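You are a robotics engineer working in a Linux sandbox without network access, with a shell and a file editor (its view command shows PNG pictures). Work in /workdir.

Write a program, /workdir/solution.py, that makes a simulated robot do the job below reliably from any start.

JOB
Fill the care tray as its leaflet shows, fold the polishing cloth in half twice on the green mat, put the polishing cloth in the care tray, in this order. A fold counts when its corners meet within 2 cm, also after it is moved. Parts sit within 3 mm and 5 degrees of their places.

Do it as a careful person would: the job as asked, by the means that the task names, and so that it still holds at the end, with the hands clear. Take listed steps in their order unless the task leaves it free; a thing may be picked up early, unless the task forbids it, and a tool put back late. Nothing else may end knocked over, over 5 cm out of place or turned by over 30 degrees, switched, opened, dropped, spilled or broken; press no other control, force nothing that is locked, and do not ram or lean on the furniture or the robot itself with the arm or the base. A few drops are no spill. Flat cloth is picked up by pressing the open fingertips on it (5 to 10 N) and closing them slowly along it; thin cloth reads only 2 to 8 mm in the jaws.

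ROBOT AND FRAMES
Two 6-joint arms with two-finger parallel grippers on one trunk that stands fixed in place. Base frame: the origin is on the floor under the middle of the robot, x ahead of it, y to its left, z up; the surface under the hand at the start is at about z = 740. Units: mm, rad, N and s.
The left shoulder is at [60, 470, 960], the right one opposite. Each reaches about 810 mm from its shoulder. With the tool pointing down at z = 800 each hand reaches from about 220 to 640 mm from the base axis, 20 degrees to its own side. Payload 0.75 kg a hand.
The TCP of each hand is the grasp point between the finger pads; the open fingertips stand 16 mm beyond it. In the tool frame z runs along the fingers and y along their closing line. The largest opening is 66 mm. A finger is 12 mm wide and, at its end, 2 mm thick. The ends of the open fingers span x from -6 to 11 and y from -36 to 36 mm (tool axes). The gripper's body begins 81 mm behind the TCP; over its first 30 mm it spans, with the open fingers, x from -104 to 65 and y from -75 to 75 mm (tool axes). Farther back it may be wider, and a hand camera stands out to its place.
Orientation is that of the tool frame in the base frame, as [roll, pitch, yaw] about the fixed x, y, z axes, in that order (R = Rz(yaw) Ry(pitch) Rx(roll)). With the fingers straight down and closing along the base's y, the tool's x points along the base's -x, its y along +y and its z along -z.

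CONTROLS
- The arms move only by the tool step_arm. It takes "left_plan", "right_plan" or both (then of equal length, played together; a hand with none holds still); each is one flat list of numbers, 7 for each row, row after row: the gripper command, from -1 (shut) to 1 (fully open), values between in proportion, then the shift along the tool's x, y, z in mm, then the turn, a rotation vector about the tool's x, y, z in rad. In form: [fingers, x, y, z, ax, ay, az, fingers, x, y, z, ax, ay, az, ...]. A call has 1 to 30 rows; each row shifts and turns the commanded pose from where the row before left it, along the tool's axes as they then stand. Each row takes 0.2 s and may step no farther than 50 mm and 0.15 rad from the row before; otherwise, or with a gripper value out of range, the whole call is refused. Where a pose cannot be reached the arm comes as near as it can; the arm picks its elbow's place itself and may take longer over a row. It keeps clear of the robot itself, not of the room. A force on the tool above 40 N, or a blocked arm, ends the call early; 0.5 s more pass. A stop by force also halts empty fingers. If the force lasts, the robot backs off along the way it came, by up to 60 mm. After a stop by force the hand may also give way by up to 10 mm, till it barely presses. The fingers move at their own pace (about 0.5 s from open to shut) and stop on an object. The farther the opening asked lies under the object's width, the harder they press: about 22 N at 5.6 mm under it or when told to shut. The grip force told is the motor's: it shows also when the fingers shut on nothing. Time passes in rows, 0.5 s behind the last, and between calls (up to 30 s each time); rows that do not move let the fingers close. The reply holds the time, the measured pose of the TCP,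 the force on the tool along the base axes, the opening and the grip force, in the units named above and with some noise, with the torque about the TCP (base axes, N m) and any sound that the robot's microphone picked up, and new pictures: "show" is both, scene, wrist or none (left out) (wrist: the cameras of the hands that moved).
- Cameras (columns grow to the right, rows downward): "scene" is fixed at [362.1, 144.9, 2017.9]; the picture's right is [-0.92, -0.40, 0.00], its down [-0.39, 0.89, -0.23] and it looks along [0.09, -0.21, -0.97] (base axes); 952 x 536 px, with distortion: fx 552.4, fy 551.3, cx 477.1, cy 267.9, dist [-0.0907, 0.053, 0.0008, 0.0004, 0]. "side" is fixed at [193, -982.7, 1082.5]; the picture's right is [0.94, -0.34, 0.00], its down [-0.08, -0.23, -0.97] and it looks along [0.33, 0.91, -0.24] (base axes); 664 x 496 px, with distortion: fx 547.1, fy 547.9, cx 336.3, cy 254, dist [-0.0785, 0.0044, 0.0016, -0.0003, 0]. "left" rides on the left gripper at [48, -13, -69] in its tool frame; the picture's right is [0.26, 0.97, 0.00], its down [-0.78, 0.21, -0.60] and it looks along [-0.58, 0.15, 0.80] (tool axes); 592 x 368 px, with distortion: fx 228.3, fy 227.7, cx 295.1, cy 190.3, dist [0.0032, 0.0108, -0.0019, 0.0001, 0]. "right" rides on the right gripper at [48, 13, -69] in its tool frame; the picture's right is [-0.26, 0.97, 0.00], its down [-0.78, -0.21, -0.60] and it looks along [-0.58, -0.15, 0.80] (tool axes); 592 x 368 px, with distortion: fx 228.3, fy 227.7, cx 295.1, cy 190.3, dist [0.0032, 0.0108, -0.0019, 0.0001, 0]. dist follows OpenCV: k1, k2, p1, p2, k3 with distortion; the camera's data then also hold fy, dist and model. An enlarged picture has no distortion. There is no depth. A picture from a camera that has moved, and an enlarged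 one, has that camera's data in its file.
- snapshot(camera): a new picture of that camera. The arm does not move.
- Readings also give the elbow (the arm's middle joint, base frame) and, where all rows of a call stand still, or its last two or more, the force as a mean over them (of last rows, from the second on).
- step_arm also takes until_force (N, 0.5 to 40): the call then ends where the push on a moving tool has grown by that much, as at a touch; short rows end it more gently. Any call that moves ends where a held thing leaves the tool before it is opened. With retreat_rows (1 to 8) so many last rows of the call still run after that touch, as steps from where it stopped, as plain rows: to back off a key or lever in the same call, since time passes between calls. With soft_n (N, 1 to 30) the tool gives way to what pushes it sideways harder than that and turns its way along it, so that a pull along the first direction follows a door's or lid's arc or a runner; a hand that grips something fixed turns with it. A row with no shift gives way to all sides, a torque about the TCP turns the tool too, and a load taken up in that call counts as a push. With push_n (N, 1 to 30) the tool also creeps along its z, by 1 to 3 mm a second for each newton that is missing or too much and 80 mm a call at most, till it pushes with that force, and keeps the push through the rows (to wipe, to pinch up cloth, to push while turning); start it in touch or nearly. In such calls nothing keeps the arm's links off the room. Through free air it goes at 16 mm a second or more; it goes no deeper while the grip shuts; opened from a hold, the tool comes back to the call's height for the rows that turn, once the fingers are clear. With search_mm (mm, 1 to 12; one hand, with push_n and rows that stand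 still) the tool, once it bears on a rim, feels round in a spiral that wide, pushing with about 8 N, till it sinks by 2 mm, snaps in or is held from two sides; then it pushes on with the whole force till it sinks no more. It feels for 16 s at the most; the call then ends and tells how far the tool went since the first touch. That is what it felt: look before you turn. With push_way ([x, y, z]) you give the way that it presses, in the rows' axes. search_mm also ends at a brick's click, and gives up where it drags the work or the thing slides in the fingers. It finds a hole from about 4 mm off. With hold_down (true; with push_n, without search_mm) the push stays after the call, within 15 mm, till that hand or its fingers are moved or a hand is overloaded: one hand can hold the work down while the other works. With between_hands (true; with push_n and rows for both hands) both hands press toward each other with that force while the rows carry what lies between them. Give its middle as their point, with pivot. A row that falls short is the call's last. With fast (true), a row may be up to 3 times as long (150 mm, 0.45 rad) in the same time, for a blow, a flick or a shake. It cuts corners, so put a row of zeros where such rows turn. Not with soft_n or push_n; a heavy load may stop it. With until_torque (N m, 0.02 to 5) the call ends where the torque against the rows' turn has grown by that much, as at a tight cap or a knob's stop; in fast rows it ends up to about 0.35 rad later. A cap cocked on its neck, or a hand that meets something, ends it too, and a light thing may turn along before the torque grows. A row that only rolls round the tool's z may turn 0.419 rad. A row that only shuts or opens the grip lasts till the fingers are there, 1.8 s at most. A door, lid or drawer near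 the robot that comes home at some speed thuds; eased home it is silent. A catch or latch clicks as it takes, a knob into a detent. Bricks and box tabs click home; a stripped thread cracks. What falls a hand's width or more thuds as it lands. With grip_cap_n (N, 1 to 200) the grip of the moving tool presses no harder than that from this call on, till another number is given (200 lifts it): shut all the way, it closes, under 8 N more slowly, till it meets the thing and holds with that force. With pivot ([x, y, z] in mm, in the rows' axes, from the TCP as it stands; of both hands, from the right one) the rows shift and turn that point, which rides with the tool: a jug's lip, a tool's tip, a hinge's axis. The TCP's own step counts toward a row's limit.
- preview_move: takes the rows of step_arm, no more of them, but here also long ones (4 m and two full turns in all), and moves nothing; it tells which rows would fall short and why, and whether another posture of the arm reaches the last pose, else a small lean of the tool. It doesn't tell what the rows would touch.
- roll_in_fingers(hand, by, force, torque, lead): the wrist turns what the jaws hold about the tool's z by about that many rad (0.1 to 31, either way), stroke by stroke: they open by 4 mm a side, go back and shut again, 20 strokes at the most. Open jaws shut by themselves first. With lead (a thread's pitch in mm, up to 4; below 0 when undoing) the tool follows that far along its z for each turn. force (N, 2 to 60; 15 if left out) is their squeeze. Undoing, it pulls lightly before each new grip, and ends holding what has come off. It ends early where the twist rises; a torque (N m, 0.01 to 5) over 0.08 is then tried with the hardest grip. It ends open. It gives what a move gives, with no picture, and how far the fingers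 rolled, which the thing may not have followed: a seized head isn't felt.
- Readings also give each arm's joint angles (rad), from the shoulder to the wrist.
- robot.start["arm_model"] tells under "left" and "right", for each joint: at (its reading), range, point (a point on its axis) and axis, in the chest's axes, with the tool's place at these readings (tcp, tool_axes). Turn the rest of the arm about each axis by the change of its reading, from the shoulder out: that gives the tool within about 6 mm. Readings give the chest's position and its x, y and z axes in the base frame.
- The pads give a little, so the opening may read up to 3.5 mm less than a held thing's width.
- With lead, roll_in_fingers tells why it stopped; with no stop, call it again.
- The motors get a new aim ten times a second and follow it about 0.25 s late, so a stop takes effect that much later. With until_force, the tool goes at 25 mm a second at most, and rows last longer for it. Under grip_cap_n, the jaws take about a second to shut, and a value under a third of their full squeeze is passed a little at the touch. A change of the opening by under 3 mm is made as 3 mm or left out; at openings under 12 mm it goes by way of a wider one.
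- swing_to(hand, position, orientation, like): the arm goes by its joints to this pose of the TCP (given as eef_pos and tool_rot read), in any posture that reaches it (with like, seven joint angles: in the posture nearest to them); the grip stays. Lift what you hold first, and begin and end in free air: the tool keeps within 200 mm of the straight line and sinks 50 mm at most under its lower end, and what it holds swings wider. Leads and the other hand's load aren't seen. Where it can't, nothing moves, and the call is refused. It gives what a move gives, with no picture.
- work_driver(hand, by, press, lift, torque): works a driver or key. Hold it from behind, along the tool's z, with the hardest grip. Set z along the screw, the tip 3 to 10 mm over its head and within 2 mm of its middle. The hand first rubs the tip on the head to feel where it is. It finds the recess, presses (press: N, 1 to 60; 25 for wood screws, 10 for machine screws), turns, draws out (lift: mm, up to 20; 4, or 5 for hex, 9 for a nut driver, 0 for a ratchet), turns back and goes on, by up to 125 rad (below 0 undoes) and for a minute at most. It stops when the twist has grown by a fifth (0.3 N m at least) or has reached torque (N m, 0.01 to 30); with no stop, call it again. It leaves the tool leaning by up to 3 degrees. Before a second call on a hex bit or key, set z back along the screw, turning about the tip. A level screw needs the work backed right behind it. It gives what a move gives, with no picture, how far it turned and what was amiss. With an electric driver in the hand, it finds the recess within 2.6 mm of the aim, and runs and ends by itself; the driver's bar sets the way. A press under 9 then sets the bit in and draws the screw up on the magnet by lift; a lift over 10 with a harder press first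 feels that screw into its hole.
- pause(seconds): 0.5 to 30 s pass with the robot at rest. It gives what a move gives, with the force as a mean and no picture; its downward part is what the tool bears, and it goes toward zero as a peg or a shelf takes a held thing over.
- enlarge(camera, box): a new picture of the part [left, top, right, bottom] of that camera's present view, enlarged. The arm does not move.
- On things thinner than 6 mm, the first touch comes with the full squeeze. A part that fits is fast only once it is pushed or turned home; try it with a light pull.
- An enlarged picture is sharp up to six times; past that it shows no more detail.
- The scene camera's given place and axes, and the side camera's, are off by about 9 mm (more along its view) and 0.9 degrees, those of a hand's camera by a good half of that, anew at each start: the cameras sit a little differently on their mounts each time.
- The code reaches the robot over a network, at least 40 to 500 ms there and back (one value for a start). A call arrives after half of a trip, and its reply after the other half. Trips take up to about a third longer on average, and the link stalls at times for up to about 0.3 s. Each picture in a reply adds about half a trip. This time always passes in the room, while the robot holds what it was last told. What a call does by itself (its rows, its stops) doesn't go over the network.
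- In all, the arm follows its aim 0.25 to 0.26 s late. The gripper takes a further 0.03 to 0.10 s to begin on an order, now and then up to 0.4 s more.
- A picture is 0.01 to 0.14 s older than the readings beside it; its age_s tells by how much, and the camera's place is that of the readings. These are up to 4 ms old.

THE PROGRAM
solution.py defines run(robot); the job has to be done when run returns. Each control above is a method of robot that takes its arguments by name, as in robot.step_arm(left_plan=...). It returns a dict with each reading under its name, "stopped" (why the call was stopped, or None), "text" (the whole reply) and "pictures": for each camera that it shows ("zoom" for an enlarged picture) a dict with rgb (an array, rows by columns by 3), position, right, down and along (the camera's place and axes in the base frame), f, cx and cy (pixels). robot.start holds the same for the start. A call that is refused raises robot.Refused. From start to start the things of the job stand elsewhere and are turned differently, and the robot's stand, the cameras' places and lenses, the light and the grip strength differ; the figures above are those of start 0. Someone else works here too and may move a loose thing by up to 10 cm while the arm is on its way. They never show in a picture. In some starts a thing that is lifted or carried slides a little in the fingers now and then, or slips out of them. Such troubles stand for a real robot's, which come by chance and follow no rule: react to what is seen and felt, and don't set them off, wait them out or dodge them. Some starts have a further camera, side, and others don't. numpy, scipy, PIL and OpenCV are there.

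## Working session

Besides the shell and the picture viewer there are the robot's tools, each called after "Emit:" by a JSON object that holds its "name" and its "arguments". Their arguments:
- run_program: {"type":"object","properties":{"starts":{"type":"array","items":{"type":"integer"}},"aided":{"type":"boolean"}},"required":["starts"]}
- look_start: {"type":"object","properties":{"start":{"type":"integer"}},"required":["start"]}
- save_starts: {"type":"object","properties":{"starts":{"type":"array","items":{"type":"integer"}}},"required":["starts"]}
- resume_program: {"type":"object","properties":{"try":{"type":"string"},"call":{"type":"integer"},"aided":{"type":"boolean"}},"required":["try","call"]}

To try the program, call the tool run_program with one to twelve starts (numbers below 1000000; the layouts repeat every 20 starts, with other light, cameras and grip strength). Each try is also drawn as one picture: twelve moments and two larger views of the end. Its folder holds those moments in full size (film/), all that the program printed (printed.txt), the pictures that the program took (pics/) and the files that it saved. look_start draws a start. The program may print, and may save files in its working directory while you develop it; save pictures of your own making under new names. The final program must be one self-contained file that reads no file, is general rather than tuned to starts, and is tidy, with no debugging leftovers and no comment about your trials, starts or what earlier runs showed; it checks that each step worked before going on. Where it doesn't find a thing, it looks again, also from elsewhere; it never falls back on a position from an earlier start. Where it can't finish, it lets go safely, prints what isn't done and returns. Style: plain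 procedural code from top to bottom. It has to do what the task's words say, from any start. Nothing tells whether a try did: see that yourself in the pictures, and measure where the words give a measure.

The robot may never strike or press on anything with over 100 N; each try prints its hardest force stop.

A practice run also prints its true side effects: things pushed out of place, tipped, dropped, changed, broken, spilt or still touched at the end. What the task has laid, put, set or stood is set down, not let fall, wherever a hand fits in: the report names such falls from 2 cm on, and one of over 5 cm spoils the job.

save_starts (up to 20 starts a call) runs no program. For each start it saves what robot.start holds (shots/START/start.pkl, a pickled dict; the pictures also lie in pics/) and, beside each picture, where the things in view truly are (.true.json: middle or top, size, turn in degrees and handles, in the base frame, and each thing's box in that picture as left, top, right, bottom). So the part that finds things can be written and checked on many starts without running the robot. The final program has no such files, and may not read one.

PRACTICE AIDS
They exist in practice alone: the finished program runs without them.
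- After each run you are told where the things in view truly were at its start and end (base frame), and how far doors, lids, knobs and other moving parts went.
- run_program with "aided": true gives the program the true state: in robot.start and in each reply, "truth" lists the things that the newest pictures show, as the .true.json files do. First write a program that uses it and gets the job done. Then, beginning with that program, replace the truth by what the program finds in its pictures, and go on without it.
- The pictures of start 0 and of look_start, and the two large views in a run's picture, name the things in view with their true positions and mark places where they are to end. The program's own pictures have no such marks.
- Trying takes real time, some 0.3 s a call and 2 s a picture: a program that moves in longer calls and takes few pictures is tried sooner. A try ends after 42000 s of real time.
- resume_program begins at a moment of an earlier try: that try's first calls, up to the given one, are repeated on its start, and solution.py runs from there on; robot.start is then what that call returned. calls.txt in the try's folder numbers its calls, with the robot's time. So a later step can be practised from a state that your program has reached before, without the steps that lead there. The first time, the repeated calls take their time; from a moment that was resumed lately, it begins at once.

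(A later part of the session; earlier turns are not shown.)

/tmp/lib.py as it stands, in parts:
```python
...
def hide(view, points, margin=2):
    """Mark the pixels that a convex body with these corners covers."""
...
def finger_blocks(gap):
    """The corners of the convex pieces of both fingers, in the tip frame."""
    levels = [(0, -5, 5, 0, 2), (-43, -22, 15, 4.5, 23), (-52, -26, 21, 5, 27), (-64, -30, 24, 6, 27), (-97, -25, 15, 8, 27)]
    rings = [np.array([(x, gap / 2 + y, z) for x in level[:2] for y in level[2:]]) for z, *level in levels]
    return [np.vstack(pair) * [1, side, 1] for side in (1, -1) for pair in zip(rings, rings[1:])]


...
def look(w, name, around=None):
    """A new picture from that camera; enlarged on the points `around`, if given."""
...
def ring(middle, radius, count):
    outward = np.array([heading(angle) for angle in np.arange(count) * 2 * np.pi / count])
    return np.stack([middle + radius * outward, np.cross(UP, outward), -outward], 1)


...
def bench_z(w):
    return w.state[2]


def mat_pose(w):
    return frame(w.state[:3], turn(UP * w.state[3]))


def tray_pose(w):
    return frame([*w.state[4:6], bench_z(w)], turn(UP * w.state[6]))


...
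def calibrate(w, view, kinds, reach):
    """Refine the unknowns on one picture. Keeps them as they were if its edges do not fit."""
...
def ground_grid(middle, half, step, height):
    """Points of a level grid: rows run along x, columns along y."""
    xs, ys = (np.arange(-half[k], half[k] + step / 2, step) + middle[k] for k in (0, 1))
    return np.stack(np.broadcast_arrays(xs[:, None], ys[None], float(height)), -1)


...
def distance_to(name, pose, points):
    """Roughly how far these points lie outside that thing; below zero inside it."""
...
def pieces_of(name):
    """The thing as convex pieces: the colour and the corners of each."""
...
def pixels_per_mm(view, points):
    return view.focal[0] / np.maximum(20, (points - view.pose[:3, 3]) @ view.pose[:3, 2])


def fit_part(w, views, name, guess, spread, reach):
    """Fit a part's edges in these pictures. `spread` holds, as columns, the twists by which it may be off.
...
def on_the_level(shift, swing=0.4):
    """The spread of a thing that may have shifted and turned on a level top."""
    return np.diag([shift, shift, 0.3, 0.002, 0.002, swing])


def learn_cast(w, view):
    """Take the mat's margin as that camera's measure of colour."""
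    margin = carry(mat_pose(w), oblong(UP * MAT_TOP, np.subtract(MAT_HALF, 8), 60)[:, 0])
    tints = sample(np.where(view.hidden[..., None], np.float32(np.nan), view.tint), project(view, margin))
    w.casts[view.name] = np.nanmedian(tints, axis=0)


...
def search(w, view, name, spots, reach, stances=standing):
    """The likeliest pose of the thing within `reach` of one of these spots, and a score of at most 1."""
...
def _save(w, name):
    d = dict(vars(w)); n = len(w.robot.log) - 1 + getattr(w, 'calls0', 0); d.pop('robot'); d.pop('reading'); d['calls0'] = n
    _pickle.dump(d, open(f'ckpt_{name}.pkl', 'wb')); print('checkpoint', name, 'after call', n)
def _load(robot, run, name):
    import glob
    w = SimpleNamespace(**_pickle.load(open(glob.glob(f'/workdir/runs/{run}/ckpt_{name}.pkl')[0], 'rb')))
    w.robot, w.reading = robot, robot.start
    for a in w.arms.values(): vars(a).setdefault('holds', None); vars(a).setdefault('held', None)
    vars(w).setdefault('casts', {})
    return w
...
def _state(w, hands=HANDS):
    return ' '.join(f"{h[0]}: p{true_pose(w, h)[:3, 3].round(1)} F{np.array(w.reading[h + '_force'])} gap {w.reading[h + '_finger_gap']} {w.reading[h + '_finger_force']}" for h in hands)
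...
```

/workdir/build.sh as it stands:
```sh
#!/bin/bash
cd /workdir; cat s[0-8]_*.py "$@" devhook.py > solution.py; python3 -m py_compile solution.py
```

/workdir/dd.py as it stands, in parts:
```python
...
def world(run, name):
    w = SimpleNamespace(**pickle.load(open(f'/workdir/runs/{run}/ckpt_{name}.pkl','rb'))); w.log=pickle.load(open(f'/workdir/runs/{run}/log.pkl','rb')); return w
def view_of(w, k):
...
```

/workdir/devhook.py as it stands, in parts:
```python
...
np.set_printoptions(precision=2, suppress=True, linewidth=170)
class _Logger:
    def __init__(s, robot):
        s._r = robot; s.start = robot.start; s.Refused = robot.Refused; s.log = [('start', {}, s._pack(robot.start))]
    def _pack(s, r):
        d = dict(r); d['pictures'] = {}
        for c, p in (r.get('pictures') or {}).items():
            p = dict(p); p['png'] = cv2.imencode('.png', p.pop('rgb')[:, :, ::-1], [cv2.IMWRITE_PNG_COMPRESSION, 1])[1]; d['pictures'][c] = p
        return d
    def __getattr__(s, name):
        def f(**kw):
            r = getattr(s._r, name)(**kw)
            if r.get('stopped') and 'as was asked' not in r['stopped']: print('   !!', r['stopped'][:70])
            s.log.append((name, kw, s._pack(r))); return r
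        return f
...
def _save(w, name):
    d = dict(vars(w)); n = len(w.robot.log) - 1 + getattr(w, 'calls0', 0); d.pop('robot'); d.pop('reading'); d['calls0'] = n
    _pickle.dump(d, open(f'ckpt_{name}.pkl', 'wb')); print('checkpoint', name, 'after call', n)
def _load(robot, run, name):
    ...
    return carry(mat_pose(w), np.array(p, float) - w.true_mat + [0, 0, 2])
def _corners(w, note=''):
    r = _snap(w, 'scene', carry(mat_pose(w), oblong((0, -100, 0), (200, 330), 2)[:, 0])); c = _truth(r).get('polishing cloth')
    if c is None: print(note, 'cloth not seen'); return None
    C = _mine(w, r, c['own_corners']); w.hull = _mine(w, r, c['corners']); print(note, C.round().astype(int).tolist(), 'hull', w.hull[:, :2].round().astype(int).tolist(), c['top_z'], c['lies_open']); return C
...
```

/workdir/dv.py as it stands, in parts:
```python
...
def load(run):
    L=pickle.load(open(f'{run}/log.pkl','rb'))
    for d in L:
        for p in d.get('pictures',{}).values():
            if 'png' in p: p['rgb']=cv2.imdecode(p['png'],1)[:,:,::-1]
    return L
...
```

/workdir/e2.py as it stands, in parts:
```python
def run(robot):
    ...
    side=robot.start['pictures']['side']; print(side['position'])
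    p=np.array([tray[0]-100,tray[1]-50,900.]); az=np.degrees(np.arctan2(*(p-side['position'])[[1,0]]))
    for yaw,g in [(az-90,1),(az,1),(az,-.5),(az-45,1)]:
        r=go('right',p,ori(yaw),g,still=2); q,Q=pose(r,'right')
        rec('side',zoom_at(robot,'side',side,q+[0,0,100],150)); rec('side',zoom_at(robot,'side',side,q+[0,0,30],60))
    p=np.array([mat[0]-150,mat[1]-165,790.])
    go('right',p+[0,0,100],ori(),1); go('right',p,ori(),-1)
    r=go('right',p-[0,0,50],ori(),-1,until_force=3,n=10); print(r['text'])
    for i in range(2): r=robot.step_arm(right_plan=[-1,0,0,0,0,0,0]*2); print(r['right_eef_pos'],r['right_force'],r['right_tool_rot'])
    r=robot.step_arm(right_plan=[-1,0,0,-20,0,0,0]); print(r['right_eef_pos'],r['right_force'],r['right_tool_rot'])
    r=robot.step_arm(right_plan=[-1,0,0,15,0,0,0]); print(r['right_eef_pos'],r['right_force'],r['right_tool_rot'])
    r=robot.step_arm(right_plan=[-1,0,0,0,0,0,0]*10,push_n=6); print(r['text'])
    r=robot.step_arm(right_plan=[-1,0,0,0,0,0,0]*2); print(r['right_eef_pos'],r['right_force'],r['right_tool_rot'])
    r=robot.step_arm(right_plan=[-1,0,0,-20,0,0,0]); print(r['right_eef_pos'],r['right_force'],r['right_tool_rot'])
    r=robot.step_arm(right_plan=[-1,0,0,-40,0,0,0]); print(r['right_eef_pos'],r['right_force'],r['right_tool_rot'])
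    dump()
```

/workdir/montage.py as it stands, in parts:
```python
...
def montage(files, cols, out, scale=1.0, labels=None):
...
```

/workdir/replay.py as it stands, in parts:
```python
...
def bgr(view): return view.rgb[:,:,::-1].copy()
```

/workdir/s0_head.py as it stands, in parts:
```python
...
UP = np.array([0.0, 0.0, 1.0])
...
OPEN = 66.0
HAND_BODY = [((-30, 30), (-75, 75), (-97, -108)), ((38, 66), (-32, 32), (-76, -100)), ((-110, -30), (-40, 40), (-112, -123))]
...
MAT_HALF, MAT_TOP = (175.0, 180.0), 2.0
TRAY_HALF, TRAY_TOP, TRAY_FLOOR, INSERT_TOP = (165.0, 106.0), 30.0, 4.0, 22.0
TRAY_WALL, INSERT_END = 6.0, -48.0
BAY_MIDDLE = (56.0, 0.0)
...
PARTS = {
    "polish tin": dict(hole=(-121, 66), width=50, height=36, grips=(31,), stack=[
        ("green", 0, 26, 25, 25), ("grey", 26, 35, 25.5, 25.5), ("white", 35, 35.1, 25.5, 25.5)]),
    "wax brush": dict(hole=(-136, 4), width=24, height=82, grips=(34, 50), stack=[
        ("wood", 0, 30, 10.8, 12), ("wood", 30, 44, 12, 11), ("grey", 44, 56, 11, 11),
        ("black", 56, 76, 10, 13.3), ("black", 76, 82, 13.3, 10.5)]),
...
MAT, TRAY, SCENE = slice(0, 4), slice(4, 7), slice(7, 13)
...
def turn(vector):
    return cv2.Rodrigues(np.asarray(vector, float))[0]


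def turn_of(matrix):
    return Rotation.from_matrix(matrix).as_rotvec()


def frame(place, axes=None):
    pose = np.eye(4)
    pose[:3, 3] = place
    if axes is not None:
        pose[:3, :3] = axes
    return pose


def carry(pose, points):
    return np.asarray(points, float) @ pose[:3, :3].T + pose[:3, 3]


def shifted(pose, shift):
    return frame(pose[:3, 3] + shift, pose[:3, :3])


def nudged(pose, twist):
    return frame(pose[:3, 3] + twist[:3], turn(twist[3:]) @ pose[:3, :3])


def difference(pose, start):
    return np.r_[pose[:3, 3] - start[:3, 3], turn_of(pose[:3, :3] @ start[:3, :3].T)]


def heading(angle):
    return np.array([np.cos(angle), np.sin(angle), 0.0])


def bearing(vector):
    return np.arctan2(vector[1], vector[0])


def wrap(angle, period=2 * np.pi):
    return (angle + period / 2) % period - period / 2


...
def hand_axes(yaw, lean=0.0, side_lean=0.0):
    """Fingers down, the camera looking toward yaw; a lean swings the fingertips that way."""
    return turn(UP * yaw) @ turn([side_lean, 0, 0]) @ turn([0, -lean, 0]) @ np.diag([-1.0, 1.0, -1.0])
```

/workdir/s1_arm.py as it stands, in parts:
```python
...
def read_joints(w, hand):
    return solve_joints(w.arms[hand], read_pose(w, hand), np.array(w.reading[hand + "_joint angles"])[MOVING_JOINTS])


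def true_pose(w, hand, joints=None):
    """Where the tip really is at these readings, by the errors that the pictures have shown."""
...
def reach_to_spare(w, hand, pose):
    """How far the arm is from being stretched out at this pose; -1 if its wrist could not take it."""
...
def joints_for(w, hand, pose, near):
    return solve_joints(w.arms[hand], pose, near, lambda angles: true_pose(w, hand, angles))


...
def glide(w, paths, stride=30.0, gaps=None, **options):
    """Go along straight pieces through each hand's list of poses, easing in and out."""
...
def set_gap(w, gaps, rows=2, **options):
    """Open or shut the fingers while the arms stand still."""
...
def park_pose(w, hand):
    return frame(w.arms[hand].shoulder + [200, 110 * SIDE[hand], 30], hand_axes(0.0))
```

```bash
cd /workdir && cat > s5_parts.py <<'E'
# ---------------------------------------------------------------- keeping clear

def solid(corners, step):
    """Points that fill a block whose 8 corners are ordered as a 2 x 2 x 2 array."""
    corners = np.reshape(corners, (2, 2, 2, 3)).astype(float)
    shares = [np.linspace(0, 1, 2 + int(np.linalg.norm(np.diff(corners, axis=k), axis=-1).max() / step)) for k in range(3)]
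    return np.einsum("ia,jb,kc,abcd->ijkd", *[np.c_[1 - share, share] for share in shares], corners, optimize=True).reshape(-1, 3)


def hand_points(gap):
    body = [[(x, y, z) for x in xs for y in ys for z in zs] for xs, ys, zs in HAND_BODY]
    return np.vstack([solid(block, 7) for block in finger_blocks(gap)] + [solid(block, 12) for block in body])


def corners_of(name, pose):
    return carry(pose, np.vstack([corners for _, corners in pieces_of(name)]))


def moving_points(w, hand):
    """Points of the hand and of the part that it holds, in the tip frame."""
    arm, points = w.arms[hand], hand_points(max(w.arms[hand].gap, w.reading[hand + "_finger_gap"]))
    return np.vstack([points, corners_of(arm.holds, arm.held)]) if arm.holds else points


def room_around(w, points, apart_from=None):
    """How near these points come to the bench, the tray or a known thing. Room below counts fourfold."""
    local = carry(np.linalg.inv(tray_pose(w)), points)
    beyond, height = (np.abs(local[:, :2]) - TRAY_HALF).max(1), local[:, 2]
    rim = np.maximum(np.abs(beyond + TRAY_WALL / 2) - TRAY_WALL / 2, height - TRAY_TOP)
    insert = np.maximum(np.maximum(beyond, local[:, 0] - INSERT_END), 4 * (height - INSERT_TOP))
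    return min([rim.min(), insert.min(), 4 * height.min()] +
               [distance_to(name, pose, points).min() for name, pose in w.parts.items() if name != apart_from])


def roll_of(w, hand, pose):
    """How far the wrist is turned away from straight ahead."""
    return wrap(bearing(pose[:3, 1]) - np.pi / 2 - bearing(pose[:3, 3] - w.arms[hand].shoulder))


def way_between(w, hand, start, end):
    """Poses from start to end, with the wrist turning the way that its range allows."""
    yaws = [bearing(pose[:3, 3] - w.arms[hand].shoulder) + roll_of(w, hand, pose) for pose in (start, end)]
    first, last = (turn(-UP * yaw) @ pose[:3, :3] for yaw, pose in zip(yaws, (start, end)))
    return [frame(start[:3, 3] + share * (end[:3, 3] - start[:3, 3]),
                  turn(UP * np.interp(share, (0, 1), yaws)) @ turn(share * turn_of(last @ first.T)) @ first)
            for share in np.linspace(0, 1, 25)]


def travel(w, hand, goal, stride=30.0):
    """Come down on a pose, by a way just high enough that the hand and its load pass over everything."""
    points, way = moving_points(w, hand), way_between(w, hand, true_pose(w, hand), shifted(goal, UP * 20))
    lows = [carry(pose, points)[:, 2].min() - bench_z(w) for pose in way]
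    for level in range(22, 220, 10):
        lifted = [shifted(pose, UP * max(0, level - low)) for pose, low in zip(way, lows)]
        if all(room_around(w, carry(pose, points)) > 16 for pose in lifted):
            break
    return glide(w, {hand: lifted + [goal]}, stride)


# ---------------------------------------------------------------- choosing how to hold a part
# A hold is the part's pose in the tip frame.

def spun(pose, angle):
    return pose @ frame(0, turn(UP * angle))


def like_turns(name):
    """The turns about its height that leave a part as it was."""
    return np.radians(np.arange(0, 360, 180 if "box" in PARTS[name] else 15))


def width_in(name, held):
    shape = PARTS[name]
    if "box" in shape:
        return 2 * np.abs(held[1, :2]) @ shape["box"]
    return shape["width"]


def gripped(name, held):
    """The hold once the jaws have centred the part and set it square between them."""
    angle = bearing(held[1, :2])
    angle -= wrap(angle, np.pi / 2) if "box" in PARTS[name] else 0
    pivot = carry(held, UP * -(held[:3, 3] @ held[:3, 2]))
    squaring = turn(np.cross(held[:3, :3] @ heading(angle), [0, 1, 0]))
    return frame(pivot * [1, 0, 1], squaring) @ frame(-pivot) @ held


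def ways_to_hold(name, upright):
    """Holds with their prices. A lying part is held aslant, so that the hand can stand it up."""
    shape = PARTS[name]
    sides = [(side + off, 25 * abs(off)) for side in (0, np.pi / 2) for off in (0, -0.3, 0.3)] if "box" in shape else [(0, 0)]
    leans = (12, 0, 20, 28, 36, 44, -12, -24) if upright else (56, 64, 48, -56, -48)
    for side, price in sides:
        for rank, height in enumerate(shape["grips"]):
            for lean in leans:
                axes = hand_axes(side, np.radians(lean))
                grip = frame(UP * height + (6 if upright else 2.5) * axes[:, 2], axes)
                yield price + 2 * rank + abs(lean - leans[0]) / 8, np.linalg.inv(grip)


def best_turn(w, hand, name, held, place, turns, opening):
    """The price of having the part at this place, and the place as turned for the hand's best pose."""
    options, best, points = [], (np.inf, None), hand_points(min(OPEN, width_in(name, held) + opening))
    for angle in turns:
        pose = spun(place, angle) @ np.linalg.inv(held)
        spare = min(reach_to_spare(w, hand, shifted(pose, UP * lift)) for lift in (0, 90))
        if spare > 8 and abs(pose[2, 1]) < 0.15:
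            options.append((roll_of(w, hand, pose) ** 2 + max(0, 45 - spare) ** 2 / 200, angle, pose))
    for price, angle, pose in sorted(options, key=lambda option: option[0]):
        room = room_around(w, carry(pose, points), name) if price < best[0] else 0
        if room > 1.5:
            best = min(best, (price + max(0, 10 - room) ** 2 / 4, spun(place, angle)), key=lambda pair: pair[0])
    return best


def choose_hold(w, hand, name, goal, turns):
    """The best hold for bringing a part to this goal, and the part's pose as turned for it; or None."""
    best = (np.inf, None)
    for price, held in sorted(ways_to_hold(name, w.parts[name][2, 2] > 0.9), key=lambda way: way[0]):
        if price < best[0]:
            taking, place = best_turn(w, hand, name, held, w.parts[name], like_turns(name), 16)
            if price + taking < best[0]:
                putting = best_turn(w, hand, name, gripped(name, held), goal, turns, 9)[0]
                best = min(best, (price + taking + putting, (held, place)), key=lambda pair: pair[0])
    return best[1]


# ---------------------------------------------------------------- taking and setting down

def look_at_part(w, hand, name, pose, margin=14.0):
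    return look(w, hand, np.vstack([corners_of(name, pose) + margin * heading(k * np.pi / 2) for k in range(4)]))


def take(w, hand, name, held):
    arm = w.arms[hand]
    grip = w.parts[name] @ np.linalg.inv(held)
    arm.gap = min(OPEN, width_in(name, held) + 16)
    rise = corners_of(name, w.parts[name])[:, 2].max() + 15 - grip[2, 3]
    outlook = shifted(grip, UP * rise - rise * grip[:3, 2] * [1, 1, 0])
    while room_around(w, carry(outlook, moving_points(w, hand))) < 10:
        outlook = shifted(outlook, UP * 10)
    travel(w, hand, outlook, 40)
    view = look_at_part(w, hand, name, w.parts[name])
    pose, edges = fit_part(w, [view], name, w.parts[name], on_the_level(4), 5)
    print(name, hand, 'moved', difference(pose, w.parts[name])[:3], round(edges, 2), 'lean', np.degrees(np.arccos(-grip[2, 2])).round(), 'yaw', np.degrees(bearing(grip[:3, 1]) - np.pi / 2).round(), 'spare', round(reach_to_spare(w, hand, grip)), 'room', round(room_around(w, carry(grip, moving_points(w, hand)), name), 1))
    w.parts[name] = pose
    grip = pose @ np.linalg.inv(held)
    travel(w, hand, shifted(grip, UP * 14), 20)
    m0 = true_pose(w, hand)[:3, 3] - shifted(grip, UP * 14)[:3, 3]
    glide(w, {hand: [grip]}, 6)
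    print('   miss', m0, true_pose(w, hand)[:3, 3] - grip[:3, 3])
    set_gap(w, {hand: np.r_[np.linspace(arm.gap, width_in(name, gripped(name, held)) - 2, 5), 0, 0]})
    arm.holds, arm.held = name, gripped(name, np.linalg.inv(true_pose(w, hand)) @ w.parts.pop(name))
    print('   shut', _state(w, [hand]))


def check_hold(w, hand, view=None):
    """See how the part sits in the fingers: it may have slid down or swung about the pads."""
    arm = w.arms[hand]
    view = view or look_at_part(w, hand, arm.holds, true_pose(w, hand) @ arm.held)
    tip = view.pose @ np.linalg.inv(arm.lens)
    guess = tip @ arm.held
    spread = np.c_[np.kron(np.eye(2), tip[:3, :3]) * [0.4, 0.5, 0.4, 0.015, 0.06, 0.02], np.r_[3 * guess[:3, 2], 0, 0, 0]]
    spread[:3] += np.cross(spread[3:].T, guess[:3, 3] - carry(tip, (0, 0, -8))).T
    pose, edges = fit_part(w, [view], arm.holds, guess, spread, 4)
    print('   hold', (np.linalg.inv(tip) @ pose - arm.held)[:3, 3], 'tilt', np.degrees(np.cross(guess[:3, 2], pose[:3, 2]) @ tip[:3, :3]), round(edges, 2))
    arm.held = np.linalg.inv(tip) @ pose


def let_go(w, hand, opening):
    arm, gap = w.arms[hand], w.reading[hand + "_finger_gap"]
    w.parts[arm.holds], arm.holds = true_pose(w, hand) @ arm.held, None
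    set_gap(w, {hand: np.r_[gap - 3, gap, gap + 3, np.full(2, min(OPEN, gap + opening))]})


def stand_on(w, hand, spot, turns):
    arm, name = w.arms[hand], w.arms[hand].holds
    place = best_turn(w, hand, name, arm.held, spot, turns, 18)[1]
    over = lambda height: shifted(place, UP * height) @ np.linalg.inv(arm.held)
    travel(w, hand, over(18))
    check_hold(w, hand)
    glide(w, {hand: [over(6)]}, 6)
    stop = glide(w, {hand: [over(-8)]}, 2.5, until_force=3)
    print('   down', bool(stop), (true_pose(w, hand) @ arm.held - place)[:3, 3], np.degrees((true_pose(w, hand) @ arm.held)[:2, 2]), _state(w, [hand]))
    let_go(w, hand, 18)
    w.parts[name] = frame([*w.parts[name][:2, 3], spot[2, 3]], turn(UP * bearing(w.parts[name][:3, 0])))
    glide(w, {hand: [shifted(true_pose(w, hand), UP * 75)]}, 20)


def hole_pose(w, name):
    return tray_pose(w) @ frame((*PARTS[name]["hole"], TRAY_FLOOR))


def look_at_hole(w, name):
    hand, arm = "right", w.arms["right"]
    hole = carry(hole_pose(w, name), UP * (INSERT_TOP - TRAY_FLOOR))
    view = look(w, hand, np.vstack([ring(hole, 50, 8)[:, 0], true_pose(w, hand)[:3, 3]]))
    check_hold(w, hand, view)
    for other, place in [*w.parts.items(), (name, true_pose(w, hand) @ arm.held)]:
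        for _, corners in pieces_of(other):
            hide(view, carry(place, corners), 3)
    w.spread[TRAY, TRAY] += np.diag([1.0, 1.0, 0.008]) ** 2
    before = hole_pose(w, name)[:3, 3] - true_pose(w, hand)[:3, 3]
    print('   holes', calibrate(w, view, ["holes"], 3 * pixels_per_mm(view, hole)), hole_pose(w, name)[:3, 3] - true_pose(w, hand)[:3, 3] - before)


def seat(w, name):
    hand, arm, depth = "right", w.arms["right"], INSERT_TOP - TRAY_FLOOR
    place = best_turn(w, hand, name, arm.held, hole_pose(w, name), like_turns(name), 9)[1]
    spin = np.linalg.inv(hole_pose(w, name)) @ place

    def over(height, twist=np.zeros(3)):
        return nudged(hole_pose(w, name) @ spin, np.r_[UP * (depth + height), twist * height]) @ np.linalg.inv(arm.held)

    def miss():
        return (true_pose(w, hand) @ arm.held - hole_pose(w, name))[:3, 3] - UP * depth

    travel(w, hand, shifted(over(26), -10 * over(0)[:3, 0]))
    look_at_hole(w, name)
    joints = joints_for(w, hand, over(0), read_joints(w, hand))
    twist = max((0.003 * heading(bearing(place[:3, 3] - arm.shoulder) + k * np.pi / 2 + np.pi / 4) for k in range(4)),
                key=lambda twist: np.abs(joints_for(w, hand, over(15, twist), joints) - joints)[:5].min())
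    print('   twist', np.degrees(joints_for(w, hand, over(15, twist), joints) - joints), 'room', round(room_around(w, carry(over(-depth), hand_points(width_in(name, arm.held) + 9))), 1), 'yaw', np.degrees(bearing(over(0)[:3, 1]) - np.pi / 2).round())
    for attempt in range(5):
        glide(w, {hand: [over(34, twist), over(16, twist)]}, 8)
        m0 = miss()
        glide(w, {hand: [over(2, twist)]}, 5)
        m1 = miss()
        stop = glide(w, {hand: [over(-depth - 6)]}, 3, until_force=4)
        print('   went', m0, m1, bool(stop), miss(), _state(w, [hand]))
        if miss()[2] < 4 - depth:
            break
        glide(w, {hand: [shifted(true_pose(w, hand), UP * (20 - miss()[2]))]}, 8)
    let_go(w, hand, 9)
    w.parts[name] = hole_pose(w, name) @ spin
    w.seated.append(name)
    glide(w, {hand: [shifted(true_pose(w, hand), UP * 80)]}, 20)


def find_parts(w):
    zone = carry(mat_pose(w), ground_grid((40, 330), (220, 165), 110, 0)).reshape(-1, 3)
    view = look(w, "scene", np.vstack([zone + shift for shift in ((50, 0, 0), (-50, 0, 90))]))
    for name in ["stand", *PARTS]:
        spots, reach = zone, 70
        if "pen" in name:
            spots, reach = carry(w.parts["stand"], [(0, -40, 4), (0, 40, 4)]), 10
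        score, w.parts[name] = search(w, view, name, spots, reach)


E
cat > p1.py <<'E'

def run(robot):
    w = _load(robot, '009_start12', 'survey')
    learn_cast(w, look(w, 'scene'))
    find_parts(w)
    spot = frame([w.state[0] - 105, -5, bench_z(w) + 3.5])
    anyturn = np.radians(np.arange(0, 360, 15))
    for name in PARTS:
        held, w.parts[name] = choose_hold(w, 'left', name, spot, anyturn)
        take(w, 'left', name, held)
        stand_on(w, 'left', spot, anyturn)
        travel(w, 'left', park_pose(w, 'left'), 45)
        held, w.parts[name] = choose_hold(w, 'right', name, hole_pose(w, name), like_turns(name))
        take(w, 'right', name, held)
        seat(w, name)
        travel(w, 'right', park_pose(w, 'right'), 45)
        _save(w, name.replace(' ', '_'))
E
./build.sh p1.py
```

```text
(no output)
```

Emit:
{"name": "resume_program", "arguments": {"try": "009_start12", "call": 50, "aided": true}}

```text
start 12: the program ran to its end; ended at 537 s after 202 calls; force stops 0; side effects: none; picture: runs/027_start12/film.png
truly, at the start (base frame, mm): polish tin middle [421.0, 244.0, 758.0], turned 155.0 degrees; oil bottle middle [331.0, 229.0, 784.0], turned -67.0 degrees; wax brush middle [479.0, 377.0, 781.0], turned -111.0 degrees; beech touch up pen middle [500.0, 220.0, 792.0], turned -90.0 degrees; white touch up pen middle [500.0, 300.0, 792.0], turned -90.0 degrees; beech filler stick middle [665.0, 277.0, 770.0], turned -81.0 degrees; white filler stick middle [698.0, 192.0, 770.0], turned -148.0 degrees; polishing cloth middle [475.0, -19.0, 744.0], its own corners [[323.0, 108.0, 743.0], [340.0, -169.0, 743.0], [626.0, -137.0, 743.0], [611.0, 118.0, 743.0]], 94% lying open; green mat top [470.0, -15.0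, 742.0], turned -90.0 degrees; care tray top [526.0, -320.0, 744.0], turned -90.0 degrees; care tray middle [470.0, -320.0, 755.0], turned -90.0 degrees; small drawer box middle [570.0, 580.0, 762.0], turned -90.0 degrees
truly, at the end (base frame, mm): polish tin middle [347.0, -255.0, 764.0], turned 106.0 degrees; oil bottle middle [395.0, -301.0, 790.0], turned -99.0 degrees; wax brush middle [332.0, -317.0, 787.0], turned 150.0 degrees; beech touch up pen middle [439.0, -351.0, 765.0], turned 91.0 degrees; white touch up pen middle [401.0, -401.0, 794.0], turned -154.0 degrees; beech filler stick middle [345.0, -357.0, 776.0], turned -90.0 degrees; white filler stick middle [345.0, -401.0, 776.0], turned -90.0 degrees; polishing cloth middle [475.0, -19.0, 744.0], its own corners [[323.0, 108.0, 743.0], [340.0, -169.0, 743.0], [626.0, -137.0, 743.0], [611.0, 118.0, 743.0]], 94% lying open; green mat top [470.0, -15.0, 742.0], turned -90.0 degrees; care tray top [526.0, -320.0, 744.0], turned -90.0 degrees; riser side middle [365.0, -630.0, 780.0], turned 90.0 degrees; riser divider middle [435.0, -630.0, 780.0], turned 90.0 degrees; riser side middle [505.0, -630.0, 780.0], turned 90.0 degrees; care tray middle [470.0, -320.0, 755.0], turned -90.0 degrees; small drawer box middle [570.0, 580.0, 762.0], turned -90.0 degrees
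 lean 12.0 yaw 60.0 spare 88 room 124.6
   miss [-0.91  1.66  0.6 ] [ 0.32  0.42 -0.65]
   shut r: p[369.5  -3.2 806.4] F[0.8 1.6 1.1] gap 15.8 22.9
   hold [-0.46  0.68 -0.59] tilt [-0.57 -0.37  0.12] 0.92
   holes True [-0.19 -0.23  0.25]
   twist [ 1.66 -1.05 -2.73 -4.44  5.07  5.33] room 11.5 yaw 45.0
   went [-0.92  2.06 15.51] [-0.77  0.08  1.71] True [  1.51   0.77 -17.62] r: p[ 404.1 -403.9  807.1] F[0.  0.6 2.6] gap 15.8 22.3
checkpoint white_pen after call 194
beech stick left moved [4.26 1.1  0.11] 0.68 lean 28.0 yaw 10.0 spare 47 room 36.9
   miss [1.83 0.74 2.09] [ 0.34  1.22 -0.6 ]
   shut l: p[678.8 273.4 771.8] F[-3.8  1.4  2.4] gap 23.0 22.3
   hold [ 0.61 -0.12 -2.82] tilt [ 0.21  1.23 -0.11] 0.97
   down True [ 2.4   3.28 -0.2 ] [ 0.25 -0.26] l: p[374.4  -4.9 772.9] F[-0.5  1.6  1.1] gap 23.0 22.6
beech stick right moved [-0.26  3.16  0.38] 0.75 lean 12.0 yaw 30.0 spare 81 room 127.4
   miss [5.19 1.43 3.54] [ 2.48 -1.48  0.22]
   shut r: p[374.9  -0.2 774.8] F[0.1 1.1 1.2] gap 15.1 22.8
   hold [0.68 0.42 1.31] tilt [-0.61  1.17  0.13] 0.74
   holes True [-0.14  0.17 -0.01]
   twist [ 1.7  -1.89 -2.05 -5.57  4.38  7.06] room 7.8 yaw 90.0
   went [-0.1  -0.18 15.52] [0.07 0.67 2.47] True [-0.22  1.16 -4.35] r: p[ 346.6 -358.7  790.5] F[-0.4  1.2 -2.3] gap 15.1 22.8
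   went [-0.6   2.36 16.35] [ 0.16 -0.5   2.24] True [ -0.38   1.33 -18.3 ] r: p[ 346.5 -358.7  776.5] F[-0.9  0.5  3.7] gap 15.1 23.1
checkpoint beech_stick after call 223
white stick left moved [ 0.65 -1.17  0.06] 0.63 lean 44.0 yaw -59.0 spare 13 room 70.5
   miss [-0.14 -4.24  0.14] [ 1.57 -1.87  4.54]
   shut l: p[708.1 179.7 776.9] F[-3.3  0.4  2. ] gap 23.0 22.7
   hold [-5.76  0.1   0.91] tilt [-0.07 -6.08  0.07] 0.82
   down True [ 5.21 -0.28 -0.74] [-0.27 -0.34] l: p[379.2  -7.9 775.9] F[1.  1.9 5.1] gap 23.0 22.6
white stick right moved [-3.31 -2.77 -0.07] 0.38 lean 12.0 yaw 60.0 spare 87 room 125.2
   miss [3.87 3.4  6.17] [ 0.67 -0.51 -1.23]
   shut r: p[372.4  -8.8 773.7] F[ 0.  -0.1  0.9] gap 15.1 23.6
   hold [ 0.96 -0.16  1.91] tilt [-0.49  1.31  0.1 ] 0.85
   holes True [-0.63  0.53 -0.14]
   twist [ 1.76 -1.98 -2.02 -5.33  4.37  6.98] room 8.5 yaw 89.0
   went [-0.74  0.32 16.01] [-0.92  0.02  2.13] True [ 0.36 -0.11 -3.73] r: p[ 346.1 -405.3  791.1] F[0.1 0.5 3.3] gap 15.1 22.9
   went [-1.52  1.26 15.54] [-0.05  0.61  2.58] True [  0.62   1.33 -19.72] r: p[ 346.2 -404.1  775.1] F[-0.1 -0.2  3.8] gap 15.1 23.6
checkpoint white_stick after call 252
cpu 11.0
```

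```bash
cd /workdir && head -48 runs/027_start12/printed.txt | cut -c1-170; tail -5 runs/027_start12/calls.txt
```

```text
polish tin left moved [2.56 0.51 0.02] 0.77 lean 12.0 yaw -28.0 spare 215 room 14.7
   miss [ 0.16 -1.03 -0.56] [ 0.25 -0.31  0.21]
   shut l: p[431.4 238.5 763.6] F[ 0.8 -1.4  4.6] gap 50.0 22.4
   hold [ 0.17  0.23 -0.19] tilt [-0.07  0.39  0.02] 0.77
   down True [-0.3  -2.86  0.86] [-0.04  0.54] l: p[370.6  -9.4 767.8] F[-0.2 -1.1  2.6] gap 50.0 22.5
polish tin right moved [-2.34  3.55 -0.15] 0.88 lean 12.0 yaw 60.0 spare 93 room 110.4
   miss [ 0.42 -1.64 -2.2 ] [ 0.48 -1.32 -0.68]
   shut r: p[368.   -4.5 766.1] F[ 0.4 -0.7  1.2] gap 50.0 22.7
   hold [-0.43  0.15  0.01] tilt [-0.68 -0.08  0.14] 0.9
   holes True [-0.2   1.01  0.85]
   twist [ 1.34 -1.61 -2.13 -4.33  5.57  4.79] room 5.6 yaw 44.0
   went [-1.19 -0.07 14.88] [0.49 0.61 2.31] True [ -0.08  -0.18 -16.99] r: p[ 350.5 -258.8  767.9] F[-1.  -1.   3.5] gap 50.0 23.0
checkpoint polish_tin after call 77
wax brush left moved [ 3.6  -0.45 -0.06] 0.78 lean 12.0 yaw -9.0 spare 212 room 22.9
   miss [0.2  0.09 1.88] [ 0.24 -0.22 -0.9 ]
   shut l: p[490.6 373.5 765.2] F[0.6 0.1 3.3] gap 22.3 23.0
   hold [-0.13  0.07 -1.17] tilt [ 0.1  -0.63 -0.02] 0.95
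   down True [ 3.57  2.69 -0.11] [-0.06 -0.25] l: p[374.2  -3.6 767.4] F[-0.5  2.1  1.3] gap 22.3 22.5
wax brush right moved [-0.32  2.22  0.22] 0.78 lean 12.0 yaw 60.0 spare 86 room 121.7
   miss [4.15 3.29 6.  ] [ 0.86 -0.42  0.03]
   shut r: p[374.9  -0.4 770.2] F[-1.7 -3.7  2.7] gap 22.3 22.5
   hold [ 1.3  -0.68  0.72] tilt [ 0.97  1.16 -0.21] 0.83
   holes True [ 0.13 -0.55  0.56]
   twist [-1.61 -2.01 -2.18  5.98  5.86 -6.79] room 10.9 yaw 14.0
   went [ 0.13 -0.38 15.16] [0.99 0.85 2.3 ] True [ -0.2    0.41 -17.86] r: p[ 336.3 -320.1  772. ] F[0.  0.1 1. ] gap 22.3 23.5
checkpoint wax_brush after call 102
oil bottle left moved [3.36 0.82 0.03] 0.52 lean 12.0 yaw -36.0 spare 279 room 70.9
   miss [-0.67 -0.51  0.2 ] [-0.34  0.17 -0.16]
   shut l: p[339.  225.7 774.4] F[-1.8  0.9  4.1] gap 29.5 22.7
   hold [-1.54  0.09 -0.24] tilt [ 0.1  -1.76 -0.02] 0.71
   down True [ 0.35 -2.67  0.37] [-0.17  0.33] l: p[369.8  -6.8 777.7] F[-0.8  1.8  1.9] gap 29.5 22.7
oil bottle right moved [-2.33  3.77  0.03] 0.55 lean 12.0 yaw 60.0 spare 92 room 122.5
   miss [ 0.7  -0.56  1.7 ] [-0.89  0.39 -1.96]
   shut r: p[367.8  -2.5 776. ] F[1.  1.1 2. ] gap 29.5 22.7
   hold [ 0.65 -0.45  2.85] tilt [ 0.94  0.35 -0.2 ] 0.77
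   holes True [-0.27 -0.03  0.4 ]
   twist [ 1.35 -1.3  -2.36 -4.12  5.42  4.54] room 12.3 yaw 29.0
   went [-0.54 -0.46 14.95] [-0.09 -1.41  0.83] True [  1.77   1.45 -20.  ] r: p[ 400.6 -303.7  777.8] F[1.7 0.9 1.1] gap 29.5 22.3
checkpoint oil_bottle after call 127
beech pen left moved [0.86 0.65 0.06] 0.68 lean 12.0 yaw -25.0 spare 131 room 23.1
   miss [ 2.61 -3.17  0.3 ] [-0.72 -0.78  1.52]
   shut l: p[507.7 214.3 809.8] F[0.9 0.7 4.3] gap 15.8 21.9
   hold [-1.9   1.03 -2.26] tilt [-1.04 -1.02  0.22] 0.95
   down True [-0.39 -0.06  0.96] [0.13 0.12] l: p[370.2  -5.3 807.6] F[-1.5  2.1  2.4] gap 15.8 22.3
beech pen right moved [1.   0.84 0.04] 0.52 lean 12.0 yaw 60.0 spare 87 room 125.1
   miss [ 4.61 -0.73  0.94] [ 1.71 -1.77 -1.29]
   shut r: p[370.6  -6.  804.9] F[-0.4 -1.1  0.8] gap 15.8 21.8
   hold [-0.01  0.16  0.62] tilt [-0.25 -0.43  0.05] 0.97
248 524.6 s step_arm
249 527.4 s step_arm
250 530.0 s step_arm
251 531.9 s step_arm
252 536.5 s step_arm
```

View /workdir/runs/027_start12/film.png

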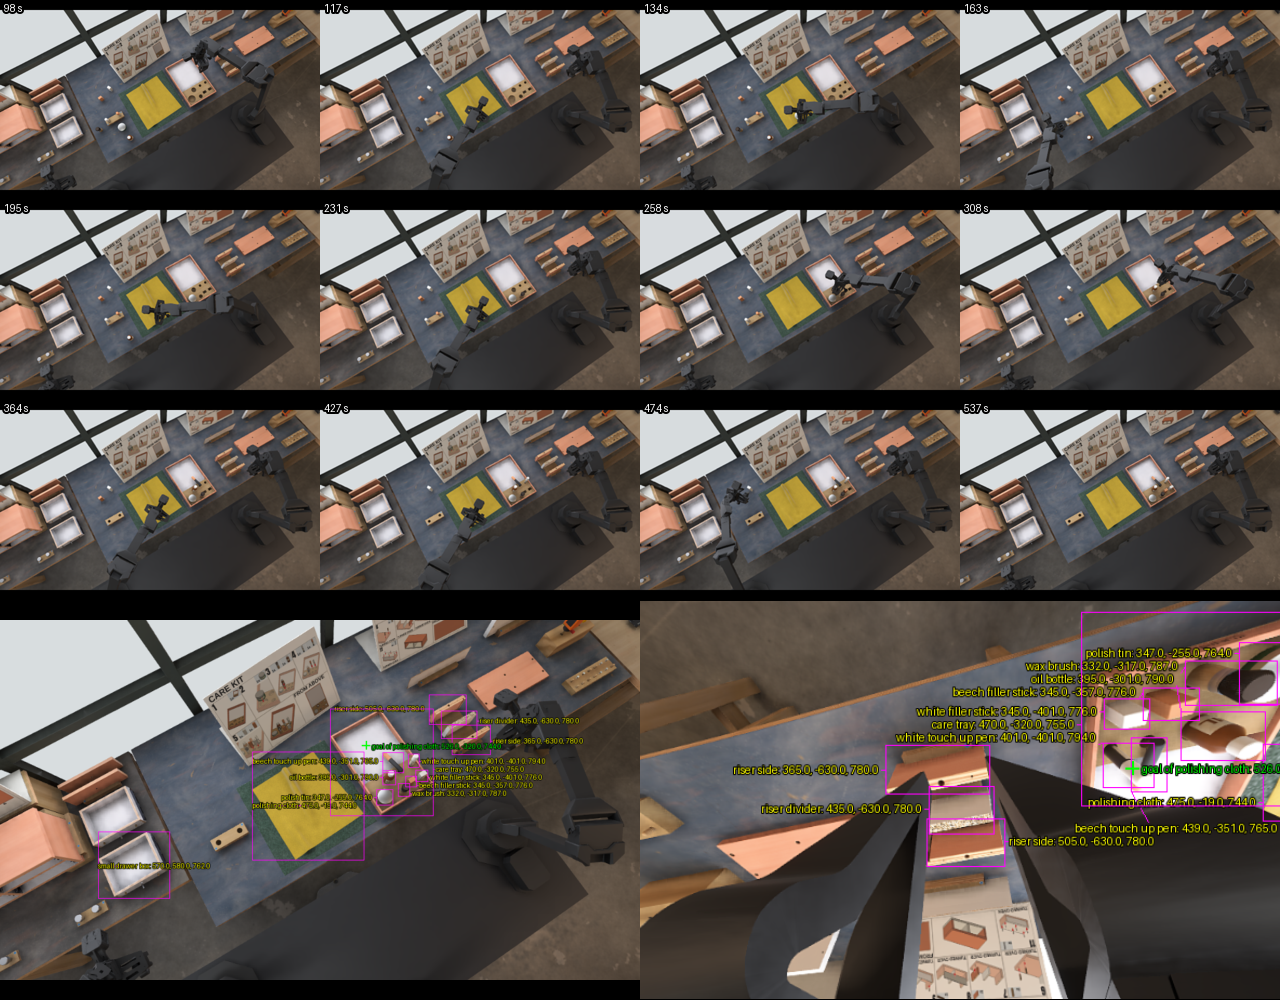

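```bash
cd /workdir && sed -n 49,63p runs/027_start12/printed.txt | cut -c1-170; python3 - <<'E'
from dd import *
L=pickle.load(open('runs/027_start12/log.pkl','rb'))
print([k for k,x in enumerate(L) if x[0]=='enlarge'])
w=world('027_start12','beech_pen')
ims=[]
for k,x in enumerate(L):
    if x[0]=='enlarge' and x[1]['camera']=='right':
        im=bgr(view_of(w,k)); ims.append(cv2.resize(im,(444,276),interpolation=cv2.INTER_AREA))
montage(ims[1::2]+ims[4:8:2],3,'v/a.png')
E
```

```text
   holes True [-0.01 -0.22  0.1 ]
   twist [-1.54 -0.91 -2.84  3.43  5.6  -3.94] room 13.9 yaw 14.0
   went [ 0.72 -0.52 14.71] [-1.59  0.26  1.89] True [ 0.32  0.65 -2.26] r: p[ 401.1 -360.3  822.1] F[2.4 0.2 2.6] gap 15.8 22.6
   went [-0.45  0.27 16.76] [ 0.42 -0.71  2.31] True [ 2.13  0.68 -2.41] r: p[ 402.5 -360.2  822. ] F[1.8 1.  2.2] gap 15.8 22.3
   went [-1.03  0.32 16.16] [0.58 0.06 1.54] True [ 1.89  0.7  -2.6 ] r: p[ 402.5 -360.2  821.8] F[1.6 0.2 2.8] gap 15.8 21.8
   went [ 0.34  1.63 16.34] [-1.04 -0.74  1.63] True [ 1.38  0.26 -2.42] r: p[ 401.8 -360.7  822. ] F[0.5 0.9 1.9] gap 15.8 22.9
   went [-0.02 -0.79 16.1 ] [-0.09 -0.11  1.49] True [ 1.86 -0.14 -2.54] r: p[ 402.6 -361.   821.9] F[1.7 1.7 1.8] gap 15.8 22.2
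checkpoint beech_pen after call 169
white pen left moved [ 2.23 -0.2   0.01] 0.47 lean 12.0 yaw -16.0 spare 165 room 47.1
   miss [ 1.52 -0.4   2.35] [ 0.59 -0.28 -1.02]
   shut l: p[510.9 294.2 807.2] F[-0.9  0.1  3.1] gap 15.8 22.4
   hold [-1.18  0.41 -2.22] tilt [-0.41 -1.29  0.09] 0.93
   down True [-1.22 -0.7   0.65] [ 0.22 -0.15] l: p[370.4  -7.9 804.9] F[ 1.1 -1.   2.1] gap 15.8 22.8
white pen right moved [-1.32  1.79  0.  ] 0.38 lean 12.0 yaw 60.0 spare 88 room 124.6
   miss [-0.91  1.66  0.6 ] [ 0.32  0.42 -0.65]
[2, 4, 9, 16, 21, 29, 34, 41, 46, 54, 59, 66, 71, 79, 84, 91, 96, 121, 126, 133, 138, 146, 151, 158, 163, 175, 180, 187, 192]
```

View /workdir/v/a.png

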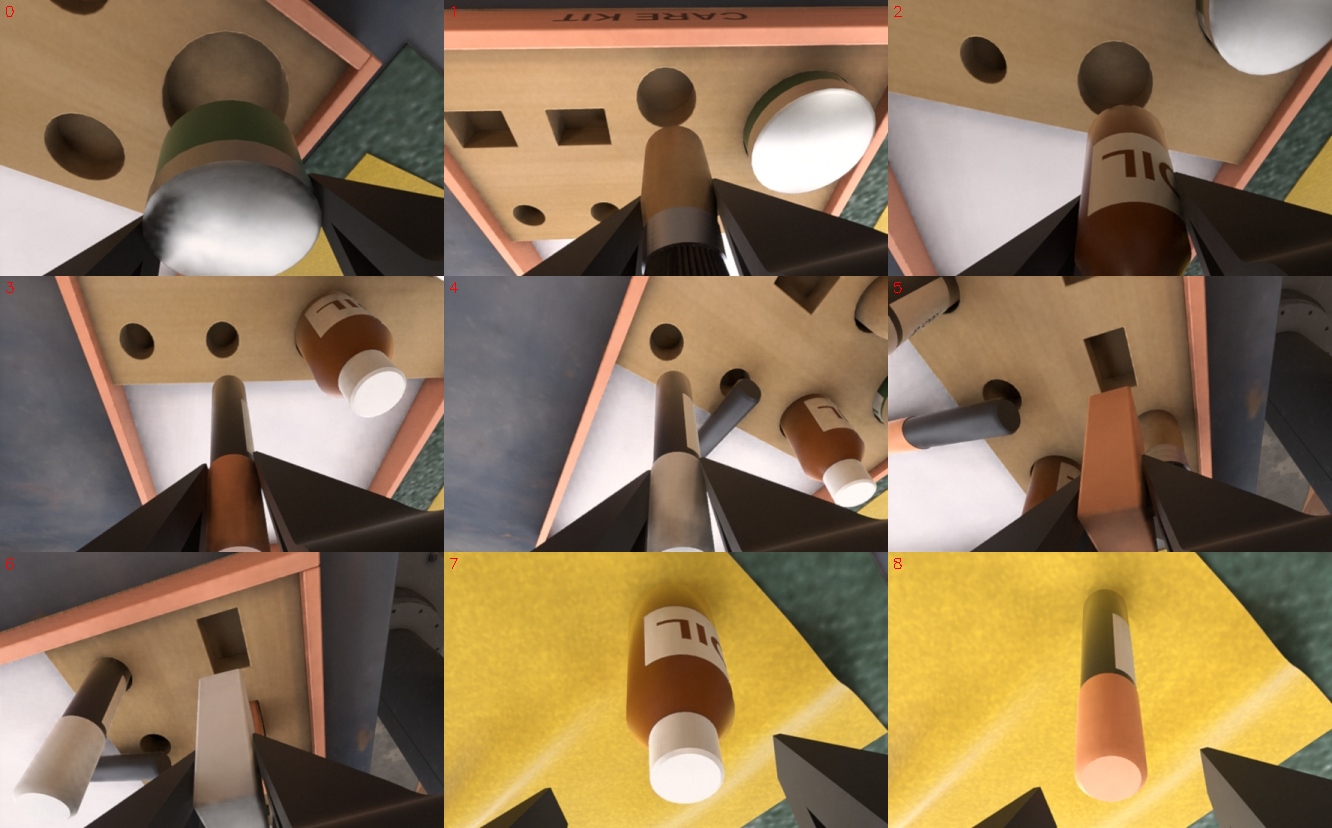

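```bash
cd /workdir && python3 - <<'E'
s=open('devhook.py').read()
s=s.replace("class _Logger:","import builtins as _b\ndef note(*a): _b.print(*a, file=open('notes.txt', 'a'))\nclass _Logger:",1)
s=s.replace("print('   !!', r['stopped'][:70])","note('   !!', len(s.log), r['stopped'][:110])")
s=s.replace("print('checkpoint', name, 'after call', n)","note('checkpoint', name, 'after call', n)")
s=s.replace("def _corners(w, note='')","def _corners(w, tag='')").replace("print(note, ","note(tag, ")
open('devhook.py','w').write(s)
s=open('s5_parts.py').read().replace('print(','note(')
open('s5_parts.py','w').write(s)
s=open('s0_head.py').read()
s=s.replace('TRAY_HALF, TRAY_TOP, TRAY_FLOOR, INSERT_TOP = (165.0, 106.0), 30.0, 4.0, 22.0\nTRAY_WALL, INSERT_END = 6.0, -48.0','TRAY_HALF, TRAY_TOP, TRAY_FLOOR, TRAY_WALL = (165.0, 106.0), 30.0, 4.0, 6.0\nINSERT_TOP, INSERT_END, HOLE_DEPTH = 22.0, -48.0, 16.0')
open('s0_head.py','w').write(s)
s=open('s5_parts.py').read()
s=s.replace('(*PARTS[name]["hole"], TRAY_FLOOR)','(*PARTS[name]["hole"], INSERT_TOP - HOLE_DEPTH)').replace('(INSERT_TOP - TRAY_FLOOR)','HOLE_DEPTH').replace('INSERT_TOP - TRAY_FLOOR','HOLE_DEPTH')
open('s5_parts.py','w').write(s)
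E
cat > p2.py <<'E'

def seat_test(w, name):
    hand, arm, depth = "right", w.arms["right"], HOLE_DEPTH
    place = best_turn(w, hand, name, arm.held, hole_pose(w, name), like_turns(name), 9)[1]
    spin = np.linalg.inv(hole_pose(w, name)) @ place
    def over(height, twist=np.zeros(3)):
        return nudged(hole_pose(w, name) @ spin, np.r_[UP * (depth + height), twist * max(height, -5)]) @ np.linalg.inv(arm.held)
    def miss():
        return (true_pose(w, hand) @ arm.held - hole_pose(w, name))[:3, 3] - UP * depth
    for k, off in enumerate([0, 0, 0, 0, 2, 2, 2, 2, 3]):
        travel(w, hand, shifted(over(22), -10 * over(0)[:3, 0]))
        look_at_hole(w, name)
        joints = joints_for(w, hand, over(0), read_joints(w, hand))
        twist = max((0.003 * heading(bearing(place[:3, 3] - arm.shoulder) + k * np.pi / 2 + np.pi / 4) for k in range(4)),
                key=lambda twist: np.abs(joints_for(w, hand, over(15, twist), joints) - joints)[:5].min())
        off = off * heading(k * 1.7)
        glide(w, {hand: [shifted(over(h, twist), off) for h in (30, 12)]}, 8)
        m0 = miss()
        stop = glide(w, {hand: [shifted(over(h, twist), off) for h in (0, -5, -depth - 6)]}, 3, until_force=3)
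        note('went', off[:2], m0, bool(stop), miss(), w.reading['right_force'])
        if miss()[2] > 3 - depth:
            t = w.reading['time_s']
            stop = set_gap(w, {hand: 0}, 3, push_n=9, search_mm=4, push_way=[float(v) for v in -true_pose(w, hand)[2, :3]])
            note('SEARCH', miss(), w.reading['right_force'], round(w.reading['time_s'] - t, 1), w.reading['text'][:230].replace('\n', '|'))
        if k < 8: glide(w, {hand: [shifted(true_pose(w, hand), UP * (20 - miss()[2]))]}, 6)
    let_go(w, hand, 9)
    w.parts[name] = hole_pose(w, name) @ spin
    w.seated.append(name)
    glide(w, {hand: [shifted(true_pose(w, hand), UP * 80)]}, 20)

def run(robot):
    w = _load(robot, '027_start12', 'oil_bottle')
    spot = frame([w.state[0] - 105, -5, bench_z(w) + 3.5])
    anyturn = np.radians(np.arange(0, 360, 15))
    for name in ('beech pen', 'beech stick'):
        held, w.parts[name] = choose_hold(w, 'left', name, spot, anyturn)
        take(w, 'left', name, held)
        stand_on(w, 'left', spot, anyturn)
        travel(w, 'left', park_pose(w, 'left'), 45)
        held, w.parts[name] = choose_hold(w, 'right', name, hole_pose(w, name), like_turns(name))
        take(w, 'right', name, held); _save(w, name.replace(' ', '_') + '_held')
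        seat_test(w, name)
        travel(w, 'right', park_pose(w, 'right'), 45)
E
./build.sh p2.py
```

```text
(no output)
```

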